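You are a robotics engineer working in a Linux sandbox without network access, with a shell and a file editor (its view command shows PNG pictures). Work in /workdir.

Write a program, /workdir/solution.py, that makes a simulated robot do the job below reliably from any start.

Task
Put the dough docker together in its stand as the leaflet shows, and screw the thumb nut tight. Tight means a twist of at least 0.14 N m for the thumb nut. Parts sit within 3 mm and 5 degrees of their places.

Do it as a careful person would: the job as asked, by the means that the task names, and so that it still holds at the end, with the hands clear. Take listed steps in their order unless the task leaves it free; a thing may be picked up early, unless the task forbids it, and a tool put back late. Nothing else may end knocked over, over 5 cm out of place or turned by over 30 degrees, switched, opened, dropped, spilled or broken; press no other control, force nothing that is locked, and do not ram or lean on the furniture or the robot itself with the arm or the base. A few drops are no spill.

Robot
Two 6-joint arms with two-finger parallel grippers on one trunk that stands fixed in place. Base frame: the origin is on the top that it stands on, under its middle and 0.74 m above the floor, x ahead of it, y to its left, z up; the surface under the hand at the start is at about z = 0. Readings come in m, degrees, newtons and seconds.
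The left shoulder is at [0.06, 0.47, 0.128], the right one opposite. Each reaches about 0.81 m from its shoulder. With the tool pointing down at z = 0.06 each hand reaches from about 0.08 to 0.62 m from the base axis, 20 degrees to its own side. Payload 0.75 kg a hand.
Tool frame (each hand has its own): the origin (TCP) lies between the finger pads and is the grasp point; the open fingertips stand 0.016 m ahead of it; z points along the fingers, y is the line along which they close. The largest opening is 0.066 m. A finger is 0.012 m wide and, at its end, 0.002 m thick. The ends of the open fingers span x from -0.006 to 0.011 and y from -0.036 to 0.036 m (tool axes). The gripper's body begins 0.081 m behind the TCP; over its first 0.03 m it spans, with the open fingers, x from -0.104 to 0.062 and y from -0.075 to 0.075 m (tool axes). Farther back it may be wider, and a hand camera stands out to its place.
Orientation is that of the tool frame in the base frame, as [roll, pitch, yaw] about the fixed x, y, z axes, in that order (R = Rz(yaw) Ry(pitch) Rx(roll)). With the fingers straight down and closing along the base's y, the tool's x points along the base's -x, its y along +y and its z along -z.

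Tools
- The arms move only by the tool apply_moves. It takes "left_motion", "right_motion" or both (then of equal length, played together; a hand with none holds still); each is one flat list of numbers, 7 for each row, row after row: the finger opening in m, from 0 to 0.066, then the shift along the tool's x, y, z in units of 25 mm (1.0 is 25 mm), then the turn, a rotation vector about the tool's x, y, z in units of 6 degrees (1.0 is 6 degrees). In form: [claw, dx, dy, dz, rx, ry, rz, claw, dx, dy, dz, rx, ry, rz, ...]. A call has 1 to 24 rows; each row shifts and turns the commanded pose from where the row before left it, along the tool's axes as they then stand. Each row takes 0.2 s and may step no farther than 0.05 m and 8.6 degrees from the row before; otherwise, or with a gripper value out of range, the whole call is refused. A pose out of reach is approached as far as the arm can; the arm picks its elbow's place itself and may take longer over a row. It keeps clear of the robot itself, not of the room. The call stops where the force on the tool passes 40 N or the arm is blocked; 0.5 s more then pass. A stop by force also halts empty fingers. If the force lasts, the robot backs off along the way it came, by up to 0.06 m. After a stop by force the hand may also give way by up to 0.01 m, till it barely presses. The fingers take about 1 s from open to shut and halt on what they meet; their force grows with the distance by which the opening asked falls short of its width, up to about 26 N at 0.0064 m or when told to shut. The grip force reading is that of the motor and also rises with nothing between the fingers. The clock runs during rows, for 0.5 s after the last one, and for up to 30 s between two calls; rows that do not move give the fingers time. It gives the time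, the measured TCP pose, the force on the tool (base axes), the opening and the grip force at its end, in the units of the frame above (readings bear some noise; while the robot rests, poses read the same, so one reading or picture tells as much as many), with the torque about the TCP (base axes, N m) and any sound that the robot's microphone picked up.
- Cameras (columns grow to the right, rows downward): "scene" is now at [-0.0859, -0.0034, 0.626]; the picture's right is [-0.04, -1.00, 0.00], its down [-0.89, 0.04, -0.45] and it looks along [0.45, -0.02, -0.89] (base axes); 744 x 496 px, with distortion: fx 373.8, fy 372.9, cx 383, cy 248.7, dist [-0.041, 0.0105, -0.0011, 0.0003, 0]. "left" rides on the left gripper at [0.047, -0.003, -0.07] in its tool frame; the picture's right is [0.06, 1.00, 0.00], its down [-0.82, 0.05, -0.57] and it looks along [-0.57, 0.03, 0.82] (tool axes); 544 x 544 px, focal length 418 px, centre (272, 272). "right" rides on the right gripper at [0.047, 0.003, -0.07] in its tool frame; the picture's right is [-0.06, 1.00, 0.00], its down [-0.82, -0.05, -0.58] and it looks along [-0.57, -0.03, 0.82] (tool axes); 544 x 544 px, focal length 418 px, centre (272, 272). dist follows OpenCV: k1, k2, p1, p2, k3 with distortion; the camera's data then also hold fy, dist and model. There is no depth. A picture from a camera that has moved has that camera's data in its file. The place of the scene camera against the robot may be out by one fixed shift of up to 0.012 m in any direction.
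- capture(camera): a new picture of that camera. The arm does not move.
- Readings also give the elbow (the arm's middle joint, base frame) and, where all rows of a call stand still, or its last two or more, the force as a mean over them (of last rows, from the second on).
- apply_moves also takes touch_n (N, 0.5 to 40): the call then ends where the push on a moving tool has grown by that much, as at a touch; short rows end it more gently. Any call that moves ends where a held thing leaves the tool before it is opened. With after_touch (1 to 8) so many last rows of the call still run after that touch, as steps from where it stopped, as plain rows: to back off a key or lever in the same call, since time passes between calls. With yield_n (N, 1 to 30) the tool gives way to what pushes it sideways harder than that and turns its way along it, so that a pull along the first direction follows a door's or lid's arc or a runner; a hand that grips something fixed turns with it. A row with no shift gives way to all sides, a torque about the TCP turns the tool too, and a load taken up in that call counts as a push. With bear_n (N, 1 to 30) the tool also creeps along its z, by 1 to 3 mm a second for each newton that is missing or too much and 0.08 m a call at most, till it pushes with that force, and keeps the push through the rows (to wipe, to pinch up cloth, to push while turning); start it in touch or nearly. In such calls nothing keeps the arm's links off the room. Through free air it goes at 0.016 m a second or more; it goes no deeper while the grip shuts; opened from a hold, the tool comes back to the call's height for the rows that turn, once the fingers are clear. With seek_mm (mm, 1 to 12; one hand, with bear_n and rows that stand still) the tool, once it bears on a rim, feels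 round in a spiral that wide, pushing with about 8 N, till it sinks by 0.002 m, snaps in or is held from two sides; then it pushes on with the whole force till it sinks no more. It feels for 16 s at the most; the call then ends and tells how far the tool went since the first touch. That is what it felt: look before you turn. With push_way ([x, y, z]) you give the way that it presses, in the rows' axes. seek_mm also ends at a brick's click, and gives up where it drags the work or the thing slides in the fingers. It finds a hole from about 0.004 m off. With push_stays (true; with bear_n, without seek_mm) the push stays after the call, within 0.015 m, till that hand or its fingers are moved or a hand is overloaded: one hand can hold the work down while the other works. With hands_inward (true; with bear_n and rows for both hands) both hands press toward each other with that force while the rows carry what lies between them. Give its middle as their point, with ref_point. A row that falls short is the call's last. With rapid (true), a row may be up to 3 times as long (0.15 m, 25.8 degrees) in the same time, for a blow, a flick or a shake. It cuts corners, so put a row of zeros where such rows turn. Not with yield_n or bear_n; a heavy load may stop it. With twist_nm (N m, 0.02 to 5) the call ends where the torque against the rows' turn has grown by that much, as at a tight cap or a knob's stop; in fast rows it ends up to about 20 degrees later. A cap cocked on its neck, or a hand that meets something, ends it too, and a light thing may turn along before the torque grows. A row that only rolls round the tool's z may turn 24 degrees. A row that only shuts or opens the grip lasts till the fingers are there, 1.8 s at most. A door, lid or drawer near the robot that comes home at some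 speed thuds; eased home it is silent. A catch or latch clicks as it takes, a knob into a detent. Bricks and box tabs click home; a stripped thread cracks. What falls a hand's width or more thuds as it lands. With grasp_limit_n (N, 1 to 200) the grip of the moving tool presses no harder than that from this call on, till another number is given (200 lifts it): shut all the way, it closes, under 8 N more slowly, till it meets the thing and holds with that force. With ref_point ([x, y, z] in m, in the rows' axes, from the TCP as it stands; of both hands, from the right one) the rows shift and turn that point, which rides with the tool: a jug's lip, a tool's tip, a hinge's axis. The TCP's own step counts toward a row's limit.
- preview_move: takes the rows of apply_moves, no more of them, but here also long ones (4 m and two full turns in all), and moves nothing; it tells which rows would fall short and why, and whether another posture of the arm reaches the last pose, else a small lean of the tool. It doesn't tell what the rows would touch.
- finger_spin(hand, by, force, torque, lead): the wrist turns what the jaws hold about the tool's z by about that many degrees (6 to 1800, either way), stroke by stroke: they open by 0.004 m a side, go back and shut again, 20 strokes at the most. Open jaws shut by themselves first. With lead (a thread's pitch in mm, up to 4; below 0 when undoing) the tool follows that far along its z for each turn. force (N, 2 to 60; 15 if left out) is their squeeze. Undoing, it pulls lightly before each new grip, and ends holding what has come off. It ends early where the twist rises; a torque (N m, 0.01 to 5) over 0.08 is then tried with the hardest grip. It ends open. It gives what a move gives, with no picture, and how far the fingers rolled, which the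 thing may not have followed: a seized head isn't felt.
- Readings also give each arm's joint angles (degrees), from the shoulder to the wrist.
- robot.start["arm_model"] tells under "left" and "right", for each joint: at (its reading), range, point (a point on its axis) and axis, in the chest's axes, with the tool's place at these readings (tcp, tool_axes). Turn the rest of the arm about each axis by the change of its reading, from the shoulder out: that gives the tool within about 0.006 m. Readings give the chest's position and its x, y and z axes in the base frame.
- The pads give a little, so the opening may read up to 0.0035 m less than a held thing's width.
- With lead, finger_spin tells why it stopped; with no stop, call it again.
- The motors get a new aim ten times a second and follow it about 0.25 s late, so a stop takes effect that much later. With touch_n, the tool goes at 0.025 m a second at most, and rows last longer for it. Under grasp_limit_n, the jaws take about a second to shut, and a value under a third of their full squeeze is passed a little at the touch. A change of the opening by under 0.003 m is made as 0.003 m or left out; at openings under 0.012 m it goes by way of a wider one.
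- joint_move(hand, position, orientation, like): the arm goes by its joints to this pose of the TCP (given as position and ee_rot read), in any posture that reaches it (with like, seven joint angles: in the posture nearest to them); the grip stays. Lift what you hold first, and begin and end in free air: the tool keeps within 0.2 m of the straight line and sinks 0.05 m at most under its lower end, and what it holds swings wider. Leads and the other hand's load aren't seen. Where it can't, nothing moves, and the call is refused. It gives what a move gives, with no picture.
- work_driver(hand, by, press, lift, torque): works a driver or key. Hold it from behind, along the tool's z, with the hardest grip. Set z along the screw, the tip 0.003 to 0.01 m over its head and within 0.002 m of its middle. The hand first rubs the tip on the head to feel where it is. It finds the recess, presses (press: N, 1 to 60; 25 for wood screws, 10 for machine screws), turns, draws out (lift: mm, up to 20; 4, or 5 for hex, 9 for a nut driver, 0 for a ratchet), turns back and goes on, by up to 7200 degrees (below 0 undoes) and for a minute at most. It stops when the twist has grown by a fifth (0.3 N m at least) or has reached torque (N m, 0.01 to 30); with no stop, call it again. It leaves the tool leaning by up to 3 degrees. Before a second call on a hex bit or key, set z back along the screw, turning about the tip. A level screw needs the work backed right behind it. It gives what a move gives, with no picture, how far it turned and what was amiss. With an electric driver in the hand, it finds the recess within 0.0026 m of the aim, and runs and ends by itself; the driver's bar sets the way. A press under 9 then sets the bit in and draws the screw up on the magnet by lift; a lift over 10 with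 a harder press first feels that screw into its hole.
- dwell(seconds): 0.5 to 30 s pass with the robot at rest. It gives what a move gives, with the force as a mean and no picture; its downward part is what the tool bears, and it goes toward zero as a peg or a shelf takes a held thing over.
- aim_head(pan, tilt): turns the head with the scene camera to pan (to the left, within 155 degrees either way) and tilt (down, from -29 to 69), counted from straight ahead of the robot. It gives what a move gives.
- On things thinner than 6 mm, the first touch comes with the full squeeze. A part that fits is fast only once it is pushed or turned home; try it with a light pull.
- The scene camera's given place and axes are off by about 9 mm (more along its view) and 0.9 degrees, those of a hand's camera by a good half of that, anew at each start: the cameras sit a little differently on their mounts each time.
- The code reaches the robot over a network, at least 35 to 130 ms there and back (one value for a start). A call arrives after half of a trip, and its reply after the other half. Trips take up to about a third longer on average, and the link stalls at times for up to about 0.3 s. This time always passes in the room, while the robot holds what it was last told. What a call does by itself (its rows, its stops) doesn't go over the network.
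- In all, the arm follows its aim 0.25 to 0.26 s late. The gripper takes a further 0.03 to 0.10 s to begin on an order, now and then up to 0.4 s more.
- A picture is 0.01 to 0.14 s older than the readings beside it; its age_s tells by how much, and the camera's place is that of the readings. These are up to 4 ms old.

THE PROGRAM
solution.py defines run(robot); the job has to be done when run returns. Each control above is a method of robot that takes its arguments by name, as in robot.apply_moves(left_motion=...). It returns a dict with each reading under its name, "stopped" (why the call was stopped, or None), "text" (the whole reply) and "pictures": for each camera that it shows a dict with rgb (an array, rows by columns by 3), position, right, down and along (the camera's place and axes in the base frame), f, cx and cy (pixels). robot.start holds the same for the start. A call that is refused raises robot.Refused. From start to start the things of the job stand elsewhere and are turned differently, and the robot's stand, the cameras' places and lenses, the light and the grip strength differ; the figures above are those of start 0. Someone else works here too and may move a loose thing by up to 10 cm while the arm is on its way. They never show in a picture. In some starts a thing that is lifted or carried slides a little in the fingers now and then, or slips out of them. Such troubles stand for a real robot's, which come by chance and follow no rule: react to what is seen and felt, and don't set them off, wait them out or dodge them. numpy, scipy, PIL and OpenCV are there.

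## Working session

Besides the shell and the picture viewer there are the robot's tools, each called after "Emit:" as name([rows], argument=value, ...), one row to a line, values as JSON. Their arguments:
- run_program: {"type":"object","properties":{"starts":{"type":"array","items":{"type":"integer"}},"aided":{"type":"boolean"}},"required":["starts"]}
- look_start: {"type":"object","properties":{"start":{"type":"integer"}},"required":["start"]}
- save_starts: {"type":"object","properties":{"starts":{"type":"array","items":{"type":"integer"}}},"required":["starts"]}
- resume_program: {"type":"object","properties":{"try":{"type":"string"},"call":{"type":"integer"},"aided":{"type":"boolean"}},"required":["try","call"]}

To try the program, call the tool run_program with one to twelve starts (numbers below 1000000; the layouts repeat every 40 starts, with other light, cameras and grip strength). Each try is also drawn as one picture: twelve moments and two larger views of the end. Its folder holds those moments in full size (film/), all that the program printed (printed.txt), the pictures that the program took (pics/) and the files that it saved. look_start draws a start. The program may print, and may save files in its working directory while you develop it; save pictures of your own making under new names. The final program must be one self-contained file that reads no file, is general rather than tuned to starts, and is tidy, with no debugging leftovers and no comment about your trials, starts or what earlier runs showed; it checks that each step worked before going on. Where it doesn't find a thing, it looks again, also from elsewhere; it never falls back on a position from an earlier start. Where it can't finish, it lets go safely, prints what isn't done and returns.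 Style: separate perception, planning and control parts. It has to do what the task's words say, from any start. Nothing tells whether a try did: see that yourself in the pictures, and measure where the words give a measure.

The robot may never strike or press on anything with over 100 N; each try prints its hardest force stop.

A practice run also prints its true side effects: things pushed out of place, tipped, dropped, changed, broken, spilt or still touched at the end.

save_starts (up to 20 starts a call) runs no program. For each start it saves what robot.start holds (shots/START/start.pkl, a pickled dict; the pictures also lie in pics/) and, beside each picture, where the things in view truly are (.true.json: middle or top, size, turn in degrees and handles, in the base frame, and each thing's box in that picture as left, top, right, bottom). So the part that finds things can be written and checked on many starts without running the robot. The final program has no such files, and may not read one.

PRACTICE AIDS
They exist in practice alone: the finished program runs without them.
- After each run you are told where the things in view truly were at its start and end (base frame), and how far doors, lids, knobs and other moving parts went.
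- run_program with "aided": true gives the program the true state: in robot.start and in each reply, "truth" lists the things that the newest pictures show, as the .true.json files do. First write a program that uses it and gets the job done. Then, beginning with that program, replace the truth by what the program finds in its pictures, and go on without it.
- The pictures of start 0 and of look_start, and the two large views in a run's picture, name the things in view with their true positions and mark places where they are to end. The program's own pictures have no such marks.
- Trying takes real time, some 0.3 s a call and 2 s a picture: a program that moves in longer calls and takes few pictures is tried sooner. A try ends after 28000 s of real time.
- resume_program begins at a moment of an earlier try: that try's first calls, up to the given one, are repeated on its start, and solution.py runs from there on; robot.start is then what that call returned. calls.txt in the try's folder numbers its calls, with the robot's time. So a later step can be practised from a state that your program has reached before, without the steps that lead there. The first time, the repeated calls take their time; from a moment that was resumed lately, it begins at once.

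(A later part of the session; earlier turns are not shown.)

```bash
cd /workdir; ls dev dev/src dev/exp; wc -l dev/src/* dev/exp/*; cat runs/012_start9/say.txt
```

```text
dev:
_all.py
base.py
build.py
exp
fing.pkl
fing.py
gt.py
kin.py
layouts.py
lib.py
mont.py
scan.py
scene_cal.pkl
src
t1.py
t2.py
t3.py
t4.py
t5.py
t6.py
t_cal.py
u.py

dev/exp:
common.py
e1.py
e2.py

dev/src:
10_geometry.py
20_kinematics.py
30_things.py
40_views.py
45_survey.py
50_parts.py
55_poses.py
60_planning.py
65_grasps.py
70_control.py
   98 dev/src/10_geometry.py
  104 dev/src/20_kinematics.py
   49 dev/src/30_things.py
   99 dev/src/40_views.py
  171 dev/src/45_survey.py
   75 dev/src/50_parts.py
  177 dev/src/55_poses.py
  206 dev/src/60_planning.py
   82 dev/src/65_grasps.py
  173 dev/src/70_control.py
   35 dev/exp/common.py
   25 dev/exp/e1.py
   58 dev/exp/e2.py
 1352 total
102 #18 cal {'left': np.float64(0.9210118740320082), 'right': np.float64(0.8778711484593837)} 19 cpu 4.1 t 102.0
110 #19 ===== end bush [  93.5 -172.9   12.4] tilt 0 s0.84
113 #20 again [ 0.1  0.1 -0.2] s0.88
116 #20   line [ 0.1 -0.1 -2.6]
116 #20   settle [ 0.3 -1.4 -1.4 -0.7  0.5  0.1]
117 #20   settle [0.2 0.9 0.4 0.3 1.4 0.2]
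117 #20 gap 30.8 33.0 expect end bush p[ 2.4  0.9 14.6] lean 28.6 roll -0.4 s0.00
120 #21 held end bush p[ 2.9 -0.  15.5] lean 28.6 roll -0.9 s0.81 gap 30.8 ([0.09, -0.173, 0.06], 1) tilt 1.4
125 #22 at axle [ 67.  13.  84.  16.  58. 153.] end bush p[ 3. -0. 15.] lean 28.4 roll -1.0 s0.70 tip [0.  0.6 0. ] 44.9
127 #22   line [-0.6 -0.3 -3. ]
128 #22   settle [-0.4  0.3 -0.1  1.  -0.2 -0.1]
130 #23   down 0.008 [ 0.1  0.6 -2. ] [1.0, 1.7, 4.0]
131 #23   down 0.014 [ 0.2  0.3 -5.5] [3.1, 11.4, 0.2]
131 #24   in end bush p[ 3. -0. 15.] lean 28.7 roll -1.6 s0.74 ([0.217, 0.06, 0.154], 1)
134 #24   down 0.024 [-0.2  0.2 -1.4] [1.7, 6.4, 2.5]
134 #24   down 0.034 [-0.4  0.3 -1.2] [3.2, 5.6, 1.8]
137 #25 released ([0.217, 0.06, 0.031], 0) expected z 0.0315 []
145 #26 ===== pin wheel [260.7 194.2  14. ] tilt 0 s0.65
148 #27 again [ 0.2 -0.2 -0.1] s0.65
151 #27   line [-1.   0.9 -3.9]
151 #27   settle [-0.1 -0.2 -0.7 -0.  -0.2  0.5]
151 #27 gap 28.8 33.1 expect pin wheel p[ 2.7 -0.2 14.2] lean 30.1 roll -0.1 s0.00
155 #28 held pin wheel p[-0.5 -0.2 15.3] lean 30.3 roll 0.2 s0.58 gap 28.8 ([0.255, 0.189, 0.066], 2) tilt 2.1
163 #29 at axle [ 58.  -9. 111.  20.  55. 141.] pin wheel p[-1.  -0.1 16. ] lean 30.3 roll 0.1 s0.66 tip [ 1.5 -0.1  0. ] 7.5
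165 #29   line [ 0. -1. -6.]
166 #29   settle [-0.4  0.8 -1.6 -0.2  0.1  0.1]
167 #29   settle [ 0.3 -0.9  0.  -0.9 -0.   0.1]
168 #29   settle [ 1.6  0.2 -0.7 -0.6 -0.3  0. ]
168 #29   settle [-0.6  0.8 -0.6 -0.4 -0.1  0.2]
169 #29   settle [ 0.3 -1.3  1.3 -0.9 -0.3  0.3]
171 #30   down 0.008 [ 0.2 -0.8 -0.3] [3.3, -4.1, 2.4]
172 #30   down 0.014 [ 0.2  0.1 -0.5] [-1.1, 2.6, 1.8]
172 #31   in pin wheel p[-1.3 -0.  16.7] lean 29.7 roll -0.6 s0.70 ([0.217, 0.06, 0.151], 0)
174 #31   down 0.024 [ 0.  -0.6  0.1] [0.9, -1.1, 4.0]
175 #31   down 0.034 [-0.  -0.4  0.9] [1.5, -1.3, 3.6]
178 #32 released ([0.217, 0.061, 0.041], 0) expected z 0.042 []
187 #33 ===== spacer ring [ 294.2 -238.9   13. ] tilt 0 s0.86
190 #34 again [0.3 0.6 0. ] s0.88
193 #34   line [ 0.3 -0.2 -3.6]
194 #34   settle [ 0.4  0.8  1.   0.2 -0.5 -0.1]
195 #34   settle [-0.6 -0.7  0.2 -0.1  0.4  0. ]
195 #34 gap 19.6 33.2 expect spacer ring p[ 2.7  1.  14.3] lean 30.3 roll -0.3 s0.00
198 #35 held spacer ring p[ 3.  -0.1 14.2] lean 30.3 roll -0.3 s0.91 gap 19.4 ([0.288, -0.236, 0.058], 0) tilt 0.2
207 #36 at axle [ 66.  15.  83.  20.  57. 145.] spacer ring p[ 3.  -0.  13.9] lean 30.2 roll -0.3 s0.85 tip [-0.2  0.8  0. ] 36.0
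210 #36   line [-1.1  1.  -2.4]
210 #36   settle [-0.1 -0.6 -2.3  0.6  1.1  0.5]
211 #36   settle [-0.1 -0.5 -2.2  0.7  1.1  0.6]
212 #36   settle [ 0.  -0.5 -2.1  0.7  1.1  0.5]
213 #36   settle [ 0.1 -0.4 -2.1  0.7  1.1  0.5]
214 #36   settle [ 0.2 -0.4 -2.   0.7  1.1  0.5]
216 #37   down 0.008 [-0.2  0.5  2.7] [-3.9, -7.1, -0.6]
217 #37   down 0.014 [-1.   0.1 -0.7] [-1.4, -3.3, 0.7]
217 #38   in spacer ring p[ 3.1 -0.1 13.8] lean 30.2 roll -0.4 s0.73 ([0.218, 0.06, 0.149], 2)
219 #38   down 0.024 [-0.6  0.8  0.4] [-2.6, -7.4, -2.0]
220 #38   down 0.034 [-0.2  0.7 -0.5] [2.2, 6.7, 2.0]
222 #39 released ([0.217, 0.06, 0.052], 0) expected z 0.053000000000000005 []
230 #40 ===== pin wheel [217.6 288.   14. ] tilt 0 s0.65
233 #41 again [-0.1 -0.1  0. ] s0.65
235 #41   line [-0.7  0.1 -2.8]
236 #41   settle [ 0.2 -0.2  0.5  0.1  0.3 -0. ]
236 #41 gap 28.4 33.1 expect pin wheel p[ 3.2 -0.1 13. ] lean 29.8 roll 0.2 s0.00
240 #42 held pin wheel p[ 0.5 -0.4 13.3] lean 31.0 roll 0.3 s0.59 gap 28.4 ([0.215, 0.284, 0.061], 1) tilt 2.6
245 #43 at axle [ 58.  -9. 112.  21.  54. 140.] pin wheel p[-0.1 -0.4 13.8] lean 31.8 roll 0.8 s0.44 tip [1.8 0.2 0. ] 7.4
248 #43   line [ 0.5 -0.4 -4.6]
249 #43   settle [-0.6  1.  -0.9 -0.2  0.  -0.1]
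249 #43   settle [ 0.4 -0.9  0.4 -0.9 -0.2  0. ]
250 #43   settle [ 0.3 -0.6  0.2 -0.8 -0.1 -0. ]
251 #43   settle [ 0.3 -0.5  0.1 -0.8 -0.1 -0. ]
252 #43   settle [ 0.2 -0.5 -0.  -0.8 -0.1 -0. ]
254 #44   down 0.008 [ 1.2 -0.6  0.9] [3.0, -6.1, 2.1]
255 #44   down 0.014 [ 0.7  0.  -3.2] [1.3, -0.9, 0.1]
255 #45   in pin wheel p[-1.  -0.4 14.5] lean 34.2 roll 0.4 s0.54 ([0.216, 0.061, 0.15], 2)
257 #45   down 0.024 [ 1.1 -0.1  0.2] [0.0, -2.0, 4.6]
258 #45   down 0.034 [ 0.3 -0.7 -0.4] [-0.7, -1.8, 3.5]
261 #46 released ([0.217, 0.061, 0.063], 0) expected z 0.064 []
271 #47 ===== spacer ring [ 195.5 -159.3   13. ] tilt 0 s0.91
273 #48 again [-0.   0.9  0. ] s0.52
276 #48   line [ 0.3  0.9 -4.9]
277 #48   settle [1.  1.1 0.6 0.2 0.1 0. ]
277 #48 gap 0.0 24.3 expect spacer ring p[ 3.5  1.3 14.2] lean 29.8 roll -0.0 s0.00
280 #49 held spacer ring p[ 3.7  0.  14.5] lean 29.8 roll 0.0 s0.13 gap 0.0 ([0.101, -0.194, 0.013], 0) tilt 0.5
284 #50 at axle [ 66.  15.  83.  19.  58. 145.] spacer ring p[ 3.7 -0.1 14.5] lean 29.8 roll 0.0 s0.13 tip [-0.4  1.1  0. ] 34.9
286 #50   line [ 0.7  0.5 -1.5]
287 #50   settle [-0.2 -1.4 -1.4  0.4  0.6  0.3]
288 #50   settle [-0.1 -0.   1.1  0.6 -0.  -0.3]
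290 #51   down 0.008 [ 0.6  0.2 -2.7] [0.5, -2.4, 5.2]
291 #51   down 0.014 [-0.  -0.6 -8.8] [-3.2, -8.2, 6.8]
291 #52   in spacer ring p[ 2.9  0.6 14.2] lean 29.6 roll 0.2 s0.18 ([0.217, 0.061, 0.052], 0)
293 #52   down 0.024 [  0.6  -1.3 -19. ] [2.9, 4.8, 13.4]
295 #52   down 0.034 [  0.1  -2.3 -28.8] [-4.0, -10.2, 16.7]
297 #53 released ([0.217, 0.06, 0.052], 0) expected z 0.075 []
305 #54 ===== pin wheel [174.7 208.5  14. ] tilt 0 s0.63
308 #55 again [ 0.  -0.   0.1] s0.64
311 #55   line [-1.1  0.2 -3.7]
312 #55   settle [-0.3 -0.6  0.5  0.2  0.4 -0. ]
312 #55 gap 49.1 33.1 expect pin wheel p[ 3.5 -0.7 13.2] lean 29.6 roll -0.0 s0.00
315 #56 held pin wheel p[ 4.1 -0.1 13.4] lean 29.1 roll -0.3 s0.63 gap 49.1 ([0.17, 0.209, 0.061], 1) tilt 0.4
320 #57 at axle [ 58.  -9. 112.  18.  55. 142.] pin wheel p[ 3.9 -0.  13.9] lean 29.5 roll -0.5 s0.66 tip [1.4 0.8 0. ] 8.3
323 #57   line [ 0.9 -0.7 -4.5]
324 #57   settle [ 1.  -0.2 -3.  -1.   1.4 -0.9]
324 #57   settle [ 0.9 -0.1 -3.  -1.   1.5 -0.9]
325 #57   settle [ 0.8 -0.1 -3.1 -1.   1.6 -0.8]
326 #57   settle [ 0.8  0.  -3.2 -1.   1.6 -0.8]
327 #57   settle [ 0.8  0.  -3.2 -1.   1.6 -0.8]
329 #58   down 0.008 [-0.1 -0.9 -0.1] [-3.0, 2.1, -0.4]
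330 #58   down 0.014 [-0.8  0.5 -1.6] [-0.7, 0.1, 3.9]
330 #59   in pin wheel p[ 3.8 -0.  14.1] lean 30.0 roll -0.4 s0.63 ([0.217, 0.061, 0.153], 3)
332 #59   down 0.024 [-0.9  0.4 -1. ] [3.0, -4.5, 2.6]
333 #59   down 0.034 [ 1.5  0.5 -0.3] [3.0, -4.1, 1.7]
336 #60 released ([0.217, 0.061, 0.075], 0) expected z 0.086 []
344 #61 ===== spacer ring [ 184.5 -302.5   13. ] tilt 0 s0.86
346 #62 again [ 0.1 -0.  -0. ] s0.90
349 #62   line [-0.1 -0.5 -2.8]
350 #62   settle [ 0.2 -0.  -0.4  0.1  0.2  0.3]
350 #62 gap 19.6 33.3 expect spacer ring p[ 2.3 -0.1 14.7] lean 30.0 roll -0.2 s0.00
352 #63 held spacer ring p[ 2.5 -0.1 15. ] lean 30.0 roll -0.2 s0.87 gap 19.6 ([0.18, -0.301, 0.06], 1) tilt 0.8
359 #64 at axle [ 69.  13.  85.  12.  54. 160.] spacer ring p[ 2.5 -0.  14.7] lean 30.0 roll -0.2 s0.81 tip [0.4 1.2 0. ] 37.1
361 #64   line [ 0.8 -1.2 -4.4]
362 #64   settle [-0.2  0.2 -1.   0.8 -0.2  0.2]
364 #65   down 0.008 [ 0.3 -0.6  0.4] [-0.9, -0.5, 2.5]
365 #65   down 0.014 [ 0.5 -0.4 -4.5] [1.9, 3.6, 0.9]
365 #66   in spacer ring p[ 2.6 -0.1 14.5] lean 29.9 roll -0.2 s0.69 ([0.217, 0.061, 0.154], 2)
367 #66   down 0.024 [-0.8  1.4  0.6] [2.0, 7.9, 2.9]
368 #66   down 0.034 [0.1 1.3 1.1] [2.5, 6.7, 2.1]
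371 #67 released ([0.217, 0.059, 0.086], 0) expected z 0.09699999999999999 []
379 #68 ===== pin wheel [142.7 294.5  14.1] tilt 0 s0.62
382 #69 again [-0.3 -0.2  0.1] s0.63
385 #69   line [-0.  -0.4 -3. ]
386 #69   settle [-0.9 -0.2 -0.1 -0.1 -0.   0. ]
386 #69 gap 49.3 33.0 expect pin wheel p[ 3.7 -0.7 14. ] lean 30.1 roll 0.0 s0.00
389 #70 held pin wheel p[ 4.4 -0.1 13.9] lean 29.7 roll 0.4 s0.68 gap 49.3 ([0.138, 0.296, 0.06], 0) tilt 0.1
394 #71 at axle [ 58.  -9. 112.  20.  55. 141.] pin wheel p[ 4.5 -0.5 14.8] lean 32.7 roll 0.9 s0.62 tip [2.  0.1 0. ] 11.6
397 #71   line [ 0.1 -0.6 -3.5]
398 #71   settle [ 0.1  1.2  0.7 -0.5 -0.2  0.2]
399 #71   settle [-1.4 -1.5  0.9 -0.9 -0.5 -0.1]
400 #71   settle [-0.1 -0.6 -0.2 -0.6 -0.2  0.2]
400 #71   settle [ 0.5  0.5 -0.5 -0.6  0.   0. ]
401 #71   settle [-0.6 -0.4 -0.2 -0.6  0.1  0.1]
403 #72   down 0.008 [ 0.6  0.2 -0.8] [-0.7, 2.1, 0.4]
404 #72   down 0.014 [-0.2  0.3 -0.5] [-1.1, 1.7, 1.7]
404 #73   in pin wheel p[ 4.2 -0.5 15.4] lean 34.3 roll 1.1 s0.71 ([0.217, 0.061, 0.151], 8)
406 #73   down 0.024 [ 0.5 -0.4  0.4] [1.9, -6.6, 2.6]
407 #73   down 0.034 [ 0.   0.1 -2.3] [-2.0, 5.1, 2.0]
411 #74 released ([0.217, 0.061, 0.097], 0) expected z 0.10799999999999998 []
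419 #75 ===== spacer ring [ 137.2 -247.4   13. ] tilt 0 s0.85
421 #76 again [ 0.1  0.1 -0.1] s0.85
425 #76   line [-1.1 -1.6 -3.9]
425 #76   settle [-0.5 -0.7 -0.2 -0.4  0.4  0.1]
425 #76 gap 19.4 32.9 expect spacer ring p[ 3.3 -0.3 15.1] lean 29.5 roll 0.0 s0.00
428 #77 held spacer ring p[ 3.  -0.  14.5] lean 29.4 roll -0.0 s0.91 gap 19.4 ([0.132, -0.248, 0.058], 0) tilt 0.3
434 #78 at axle [ 69.  13.  84.  12.  55. 160.] spacer ring p[ 3.  -0.  14.1] lean 29.3 roll -0.0 s0.80 tip [-0.   1.2  0. ] 33.7
437 #78   line [-0.1 -0.9 -3.7]
438 #78   settle [ 0.4  0.1 -2.3  0.8  0.7  0.6]
438 #78   settle [ 0.5  2.1  0.6  1.1  0.  -0.1]
439 #78   settle [-0.3  0.3  1.5  0.7 -0.3  0.1]
440 #78   settle [ 0.1  0.1  2.6  0.3 -0.7  0. ]
441 #78   settle [-0.2  1.2  2.5  0.4 -1.1 -0.6]
443 #79   down 0.008 [ 0.4  0.5 -1.5] [-0.7, -3.7, 0.7]
444 #79   down 0.014 [0.4 0.3 0.1] [1.0, -0.5, 2.4]
444 #80   in spacer ring p[ 3.  -0.  14.2] lean 29.3 roll -0.1 s0.86 ([0.217, 0.06, 0.149], 2)
446 #80   down 0.024 [0.1 0.5 0.3] [0.7, -1.1, 1.8]
447 #80   down 0.034 [-0.2  0.5  1. ] [0.1, -1.3, 1.3]
450 #81 released ([0.217, 0.06, 0.107], 0) expected z 0.11899999999999998 []
458 #82 ===== pin wheel [ 38.2 236.7  14.1] tilt 0 s0.65
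461 #83 again [-0.3 -0.4  0.2] s0.65
464 #83   line [-0.9 -0.5 -3.5]
465 #83   settle [ 0.2 -0.5  0.  -0.4 -0.1  0.2]
465 #83 gap 49.1 32.2 expect pin wheel p[ 3.1 -0.5 13.4] lean 30.0 roll 0.4 s0.00
468 #84 held pin wheel p[ 3.1 -0.1 12. ] lean 29.6 roll 0.5 s0.71 gap 49.1 ([0.033, 0.237, 0.058], 0) tilt 0.6
472 #85 at axle [ 51.  25.  66.  27. 103.  70.] pin wheel p[ 3.  -0.  12.2] lean 29.1 roll 0.2 s0.63 tip [1.7 0.6 0. ] 9.0
475 #85   line [ 1.3 -0.6 -7.4]
476 #85   settle [ 0.7  0.2  3.  -0.8 -0.4  0.2]
477 #85   settle [-0.2  0.4 -0.4 -0.2  0.1  0.3]
479 #86   down 0.008 [ 0.7 -0.5  1. ] [4.5, -6.0, 2.1]
480 #86   down 0.014 [ 0.9 -0.6 -2.1] [-1.0, 2.6, -1.8]
480 #87   in pin wheel p[ 3.  -0.1 12.2] lean 28.6 roll 0.3 s0.69 ([0.217, 0.06, 0.154], 2)
482 #87   down 0.024 [-0.2  0.1 -0.3] [2.8, -5.2, 2.1]
483 #87   down 0.034 [ 0.2 -0.2 -1. ] [2.3, -5.8, 1.1]
486 #88 released ([0.217, 0.06, 0.118], 0) expected z 0.12999999999999998 []
492 #89 ===== end bush [  89.4 -285.3   12.5] tilt 0 s0.85
495 #90 again [ 0.1  0.  -0.1] s0.90
497 #90   line [-0.3 -0.7 -3.8]
498 #90   settle [ 0.2  0.2 -0.1 -0.5  0.3  0.1]
498 #90 gap 30.6 32.9 expect end bush p[ 2.1 -0.  14.9] lean 29.5 roll 0.2 s0.00
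501 #91 held end bush p[ 1.9 -0.1 15.3] lean 29.6 roll -0.1 s0.85 gap 30.6 ([0.085, -0.285, 0.056], 0) tilt 0.2
507 #92 at axle [ 69.  12.  86.  12.  54. 160.] end bush p[ 1.8 -0.  15. ] lean 29.5 roll -0.0 s0.74 tip [0.2 0.9 0. ] 28.3
509 #92   line [ 0.5  0.6 -2.4]
510 #92   settle [-0.1 -0.9 -2.6  0.5  0.7  0.6]
511 #92   settle [-0.3 -0.6 -2.3  0.6  1.   0.3]
512 #92   settle [ 0.1  1.3  1.2  1.2 -0.1  0.1]
512 #92   settle [-0.5  0.9  0.6  0.8 -0.4 -0.1]
513 #92   settle [ 0.5 -0.5 -0.1  0.5 -0.5 -0.4]
515 #93   down 0.008 [0.8 0.4 3. ] [-3.0, -8.8, -2.7]
516 #93   down 0.014 [-0.2 -0.  -1.8] [-1.2, -2.6, 0.9]
516 #94   in end bush p[ 1.8 -0.1 15.1] lean 29.9 roll -0.9 s0.73 ([0.218, 0.06, 0.15], 2)
518 #94   down 0.024 [ 0.  -0.5 -3.6] [1.3, 0.1, 3.7]
519 #94   down 0.034 [-0.1 -0.5  0. ] [-1.1, -1.0, 1.6]
522 #95 released ([0.217, 0.06, 0.129], 0) expected z 0.14049999999999999 []
529 #96 ===== thumb nut [ 238.5 -271.    12.7] tilt 11 s0.67
532 #97 again [-0.6 -0.3 -1.1] s0.63
535 #97   line [-0.3 -0.8 -3.5]
536 #97   settle [-0.4 -0.2 -0.3 -0.5  0.5  0.2]
536 #97 gap 25.1 32.8 expect thumb nut p[ 1.7  0.3 16.9] lean 29.7 roll 0.4 s0.00
539 #98 held thumb nut p[ 3.3  0.6 16. ] lean 29.5 roll -0.0 s0.48 gap 25.1 ([0.234, -0.269, 0.063], 1) tilt 10.1
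547 #99 at axle [ 65.  14.  82.  19.  59. 144.] thumb nut p[ 4.   0.3 15. ] lean 29.4 roll -0.2 s0.54 tip [0. 1. 0.] 38.8
549 #99   line [-0.5  0.8 -1.6]
550 #99   settle [-0.6 -0.6  2.5  0.7 -0.  -0.1]
551 #99   settle [-0.9  0.6  1.5  1.1 -0.2 -0.1]
552 #99   settle [-0.2  0.8 -1.1  1.2 -0.3 -0.5]
552 #99   settle [ 0.3 -0.7 -1.5  1.   0.1  0. ]
553 #99   settle [ 0.7 -0.6 -1.   1.3  0.5  0. ]
555 #100   down 0.007 [-0.  -1.2 -6.3] [2.2, 4.6, 0.7]
556 #100   down 0.011 [-1.7 -0.6 -3.6] [3.3, 7.8, 6.8]
556 #101   in thumb nut p[ 4.8  0.1 13.3] lean 29.3 roll -0.2 s0.75 ([0.218, 0.06, 0.162], 6)
561 #102 released ([0.217, 0.06, 0.161], 0) expected z 0.15349999999999997 []
```

```bash
cd /workdir/dev; cat src/10_geometry.py src/20_kinematics.py src/30_things.py src/40_views.py
```

```text
import itertools
import math

import cv2
import numpy as np
from scipy.spatial.transform import Rotation

MM = 0.001
DEG = math.pi / 180
EX, EY, EZ = np.eye(3)


# =============================================================================
# Geometry
# =============================================================================

def unit(v):
    v = np.asarray(v, float)
    return v / (np.linalg.norm(v, axis=-1, keepdims=True) + 1e-12)


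def rot(v):
    """Rotation matrix of a rotation vector."""
    return cv2.Rodrigues(np.asarray(v, float))[0]


def rotvec(R):
    return Rotation.from_matrix(R).as_rotvec()


def angle_between(a, b):
    return math.acos(np.clip(unit(a) @ unit(b), -1, 1))


def heading(angle):
    return np.array([math.cos(angle), math.sin(angle), 0.0])


def wrap(angle, period=2 * math.pi):
    return (angle + period / 2) % period - period / 2


def turn_onto(a, b):
    """The smallest rotation that takes direction a to direction b."""
    return rot(unit(np.cross(a, b)) * angle_between(a, b))


class Pose:
    """A rigid frame. `a @ b` chains frames, `a @ points` maps points out of a."""

    def __init__(self, p=(0, 0, 0), R=None):
        self.p = np.array(p, float)
        self.R = np.eye(3) if R is None else R

    def __matmul__(self, other):
        if isinstance(other, Pose):
            return Pose(self.p + self.R @ other.p, self.R @ other.R)
        return np.asarray(other, float) @ self.R.T + self.p

    @property
    def inv(self):
        return Pose(-self.R.T @ self.p, self.R.T)

    @property
    def axis(self):
        return self.R[:, 2]

    def shifted(self, d):
        return Pose(self.p + d, self.R)

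    def nudged(self, x):
        """Turned by x[:3] about its own origin and shifted by x[3:], in the outer axes."""
        return Pose(self.p + x[3:], rot(x[:3]) @ self.R)


def flat_pose(x, y, yaw, z=0.0):
    return Pose((x, y, z), rot(EZ * yaw))


def tool_attitude(camera_heading, lean):
    """Fingers down and closing level, with the camera's side towards a heading.

    A positive lean swings the fingers towards the camera's side, which brings
    the camera over the fingertips.
    """
    return rot(EZ * camera_heading) @ np.diag([1.0, -1.0, -1.0]) @ rot(EY * lean)


def least_squares_step(residuals, x, prior_sigma, prior_mean=0.0, scale=1.0):
    """One robust Gauss-Newton step on pixel residuals, with Gaussian priors."""
    r = residuals(x)
    J = np.array([(residuals(x + d) - r) / 1e-6 for d in np.eye(len(x)) * 1e-6]).T
    weight = 1 / (1 + (r / scale) ** 2) / scale ** 2
    prior = 1 / np.asarray(prior_sigma, float) ** 2
    H = J.T @ (J * weight[:, None]) + np.diag(prior)
    return x - np.linalg.solve(H, J.T @ (weight * r) + prior * (x - prior_mean))


# =============================================================================
# The robot's build
# =============================================================================

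HANDS = ("left", "right")
SHOULDER = np.array([0.06, 0.47, 0.128])            # the left one; the right is its mirror image
UPPER_ARM = np.array([0.06, 0.0, 0.3])
FOREARM = 0.3
WRIST_TO_TCP = 0.2
MIRROR = np.diag([1.0, -1.0, 1.0])
# The first joint meets the robot's body at 76.4 degrees, long before its own stop.
JOINT_LOW = np.array([-20, -95, 25, -170, 15, -170]) * DEG
JOINT_HIGH = np.array([75.6, 68, 174, 170, 124, 170]) * DEG
MAX_GAP = 0.066
CAMERA_MOUNT = {
    "left": Pose((0.0473, -0.0028, -0.07), rot(np.array([-28.10, -26.45, 83.63]) * DEG)),
    "right": Pose((0.0473, 0.0028, -0.07), rot(np.array([-26.89, -28.53, 90.22]) * DEG)),
}
# A finger's outline as its hand camera sees it; y counts outwards from half the opening.
FINGER_OUTLINE = np.array([[13.98, 12.28, -8.0], [9.02, 0.41, 17.7], [-0.86, -0.08, 16.53],
                           [-16.07, 4.18, -25.0]]) * MM


def chain(hand, q):
    """Joint axes, points on them, and the tool's pose."""
    swivel = rot(EZ * -q[0])
    upper = swivel @ rot(EY * q[1])
    fore = upper @ rot(EY * q[2])
    rolled = fore @ rot(EZ * -q[3])
    tool = rolled @ rot(EY * q[4]) @ rot(EZ * -q[5])
    elbow = SHOULDER + upper @ UPPER_ARM
    wrist = elbow + FOREARM * fore[:, 2]
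    axes = np.array([-EZ, swivel[:, 1], swivel[:, 1], -fore[:, 2], rolled[:, 1], -tool[:, 2]])
    points = np.array([SHOULDER, SHOULDER, elbow, wrist, wrist, wrist])
    tcp = wrist + WRIST_TO_TCP * tool[:, 2]
    if hand == "right":
        return -axes @ MIRROR, points @ MIRROR, Pose(MIRROR @ tcp, MIRROR @ tool @ MIRROR)
    return axes, points, Pose(tcp, tool)


def forward(hand, q):
    return chain(hand, q)[2]


def inverse(hand, pose):
    """The elbow-up joint angles of a tool pose, or None beyond the arm's length."""
    p, R = (pose.p, pose.R) if hand == "left" else (MIRROR @ pose.p, MIRROR @ pose.R @ MIRROR)
    wrist = p - WRIST_TO_TCP * R[:, 2] - SHOULDER
    upper, offset = np.linalg.norm(UPPER_ARM), math.atan2(UPPER_ARM[0], UPPER_ARM[2])
    cosine = (wrist @ wrist - upper ** 2 - FOREARM ** 2) / (2 * upper * FOREARM)
    if abs(cosine) > 1:
        return None
    bend = math.acos(cosine)
    swivel = math.atan2(-wrist[1], wrist[0])
    lift = (math.atan2(math.hypot(wrist[0], wrist[1]), wrist[2]) - offset
            - math.atan2(FOREARM * math.sin(bend), upper + FOREARM * cosine))
    W = (rot(EZ * -swivel) @ rot(EY * (lift + bend + offset))).T @ R
    return np.array([swivel, lift, bend + offset, -math.atan2(W[1, 2], W[0, 2]),
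                     math.acos(np.clip(W[2, 2], -1, 1)), -math.atan2(W[2, 1], -W[2, 0])])


def gravity_torques(hand, q):
    """The moments of the arm's own weight about its joints, in N m."""
    axes, points, tool = chain(hand, q)
    shoulder, elbow, wrist = points[1:4]
    masses = ((0.8, 0.3 * shoulder + 0.7 * elbow, 2), (0.75, 0.4 * elbow + 0.6 * wrist, 3),
              (0.7, tool @ (-0.012, 0, -0.11), 6))
    torques = np.zeros(6)
    for mass, centre, joints in masses:
        lever = centre - points[:joints]
        torques[:joints] += 9.81 * mass * (axes[:joints, 1] * lever[:, 0] - axes[:joints, 0] * lever[:, 1])
    return torques


class ArmModel:
    """Where a hand and its camera truly are at given motor angles.

    The errors are: six joint offsets, the camera's turn and shift on its mount,
    and how far four joints give per N m of the arm's weight.
    """

    SIGMA = np.r_[np.array([1.5, 1, 1, 3, 3, 3]) * DEG, [0.4 * DEG] * 3, [5 * MM] * 3,
                  np.array([0.3, 0.3, 1.0, 1.0]) * DEG]

    def __init__(self, hand, errors=None):
        self.hand = hand
        self.errors = np.zeros(len(self.SIGMA)) if errors is None else errors
        self.mount = CAMERA_MOUNT[hand].nudged(self.errors[6:12])

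    def bend(self, q):
        return self.errors[:6] + np.r_[0, self.errors[12:16], 0] * gravity_torques(self.hand, q)

    def tool(self, q):
        return forward(self.hand, q + self.bend(q))

    def motors(self, pose):
        """The motor angles that put the tool at a pose, or None if they are out of range."""
        true = inverse(self.hand, pose)
        if true is None:
            return None
        q = true - self.bend(true - self.errors[:6])
        return q if np.all((q > JOINT_LOW) & (q < JOINT_HIGH)) else None


# =============================================================================
# The things of the job
# =============================================================================

class Kind:
    """A sort of part: a round body about its z axis, perhaps with pins round it or a dome on top."""

    def __init__(self, name, hub, height, pins=0.0, dome=0.0):
        self.name, self.hub, self.height, self.radius = name, hub, height, hub + pins
        top = height / 2
        cap = [(0.6 * hub, top - 0.33 * dome)] if dome else []
        self.profile = np.array([(0, -top), (hub, -top), (hub, top - dome)] + cap + [(0, top)])


WHEEL = Kind("pin wheel", 0.015, 0.012, pins=0.011)
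RING = Kind("spacer ring", 0.0105, 0.010)
BUSH = Kind("end bush", 0.016, 0.009)
NUT = Kind("thumb nut", 0.013, 0.017, dome=0.003)
KINDS = (WHEEL, RING, BUSH, NUT)
LEAFLET_ORDER = (BUSH,) + (WHEEL, RING) * 4 + (WHEEL, BUSH, NUT)
PIN_PITCH = 30 * DEG
BORE_RADIUS = 0.0044
FLAT = 8 * DEG                                       # a part tilted less than this lies flat
TURNED_OVER = Pose(R=rot(EX * math.pi))

BOARD_HEIGHT = 0.008
SLABS = {"blue": (0.27, 0.19, BOARD_HEIGHT), "yellow": (0.27, 0.15, BOARD_HEIGHT), "stand": (0.09, 0.22, 0.008)}
LEAFLET_WIDTH, LEAFLET_RUN, LEAFLET_HEIGHT, LEAFLET_DEPTH = 0.42, 0.1, 0.265, 0.2
# In the stand's frame:
AXLE_TIP = np.array([0.0, 0.07, 0.155])
AXLE_RADIUS, TIP_RADIUS = 0.004, 0.0031
SHOULDER_HEIGHT = 0.027                              # where the first part comes to lie
STAND_BOXES = (((-0.018, 0.008, 0), (0.018, 0.092, 0.022)),             # socket
               ((-0.011, 0.018, 0), (0.011, 0.028, 0.097)),             # the frame's upright
               ((-0.013, -0.114, 0.072), (0.013, 0.028, 0.099)),        # handle
               ((-0.021, -0.084, 0), (0.021, -0.056, 0.089)))           # its rest


class Part:
    """A part where it lies. The pose's z points out of its upper (the nut's closed) face."""

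    def __init__(self, kind, pose, support=0.0):
        self.kind, self.pose, self.support = kind, pose, support

    @property
    def tilt(self):
        return angle_between(self.pose.axis, EZ)


# =============================================================================
# Perception: pictures and edges
# =============================================================================

class View:
    """One picture as an ideal pinhole camera would have taken it."""

    def __init__(self, camera, picture, gap=MAX_GAP):
        self.camera, self.gap = camera, gap
        self.f, self.centre = picture["f"], np.array([picture["cx"], picture["cy"]])
        rgb = np.ascontiguousarray(picture["rgb"])
        if "dist" in picture:
            lens = np.array([[self.f, 0, picture["cx"]], [0, picture.get("fy", self.f), picture["cy"]], [0, 0, 1]])
            ideal = lens.copy()
            ideal[1, 1] = self.f
            rgb = cv2.undistort(rgb, lens, np.asarray(picture["dist"], float), None, ideal)
        self.image = cv2.GaussianBlur(rgb.astype(np.float32), (0, 0), 0.7)
        u, _, vt = np.linalg.svd(np.array([picture["right"], picture["down"], picture["along"]], float).T)
        self.given = self.pose = Pose(picture["position"], u @ vt)
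        self.mount = CAMERA_MOUNT.get(camera)
        self.q = inverse(camera, self.given @ self.mount.inv) if self.mount else None

    @property
    def tool(self):
        return self.pose @ self.mount.inv

    def pixels(self, in_camera):
        return self.centre + self.f * in_camera[..., :2] / np.maximum(in_camera[..., 2:], 1e-3)

    def project(self, points):
        return self.pixels(self.pose.inv @ points)

    def on_level(self, px, z):
        """Where the rays through pixels meet a level plane."""
        px = np.asarray(px, float)
        rays = np.concatenate([(px - self.centre) / self.f, np.ones(px.shape[:-1] + (1,))], -1) @ self.pose.R.T
        return self.pose.p + rays * (z - self.pose.p[2]) / np.minimum(rays[..., 2:], -1e-3)

    def in_frame(self, px, margin=3):
        return np.all((px > margin) & (px < np.array(self.image.shape[1::-1]) - 1 - margin), axis=-1)

    def sees(self, px, margin=3):
        """Which pixels lie in the frame and clear of the hand's own fingers."""
        clear = self.in_frame(px, margin)
        for side in (-1, 1) if self.mount else ():
            corners = self.pixels(self.mount.inv @ finger_corners(side, self.gap))
            behind = True
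            for a, b in zip(corners, corners[1:]):
                along = unit(b - a)
                behind = behind & (side * ((px - a) @ (along[1], -along[0])) > -margin)
            clear = clear & ~behind
        return clear


def finger_corners(side, gap):
    return (FINGER_OUTLINE + (0, gap / 2, 0)) * (1, side, 1)


def sample(image, px):
    """Bilinear samples of an image at an array of pixel positions."""
    flat = px.reshape(-1, 2).astype(np.float32)
    rows = np.resize(flat, (len(flat) // 1024 + 1, 1024, 2)) if len(flat) else np.zeros((1, 1, 2), np.float32)
    values = cv2.remap(image, rows, None, cv2.INTER_LINEAR, borderMode=cv2.BORDER_REPLICATE)
    return values.reshape((-1,) + image.shape[2:])[:len(flat)].reshape(px.shape[:-1] + image.shape[2:])


def edge_normals(view, placed, points, tangents):
    """Pixels of outline points and the picture's normals to the right of their tangents."""
    px = view.pixels(placed @ points)
    along = unit(view.pixels(placed @ (points + tangents * 1e-5)) - px)
    return px, np.stack([-along[..., 1], along[..., 0]], -1)


def find_edges(image, px, normals, reach):
    """The steepest step near each pixel along its normal, and how steep it is.

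    In a one-channel image only falling steps count, in a colour image any.
    """
    steps = np.arange(-reach - 1, reach + 1.01, 0.5)
    profile = sample(image, px[:, None] + normals[:, None] * steps[:, None])
    fall = profile[:, :-2] - profile[:, 2:]
    fall = np.linalg.norm(fall, axis=2) if fall.ndim == 3 else fall
    steps = steps[1:-1]
    best = 1 + np.argmax((fall * (1 - 0.5 * (steps / (reach + 1)) ** 2))[:, 1:-1], axis=1)
    before, peak, after = (fall[np.arange(len(px)), best + k] for k in (-1, 0, 1))
    shift = np.clip(0.5 * (before - after) / np.minimum(before - 2 * peak + after, -1e-6), -1, 1)
    return px + normals * (steps[best] + 0.5 * shift)[:, None], peak


def polyline(corners, spacing):
    """Points and tangents along straight edges, keeping off their ends."""
    points, tangents = [], []
    for a, b in corners:
        count = max(4, int(np.linalg.norm(b - a) / spacing))
        points.append(a + (np.arange(1, count + 1) / (count + 1))[:, None] * (b - a))
        tangents.append(np.tile(unit(b - a), (count, 1)))
    return np.vstack(points), np.vstack(tangents)
```

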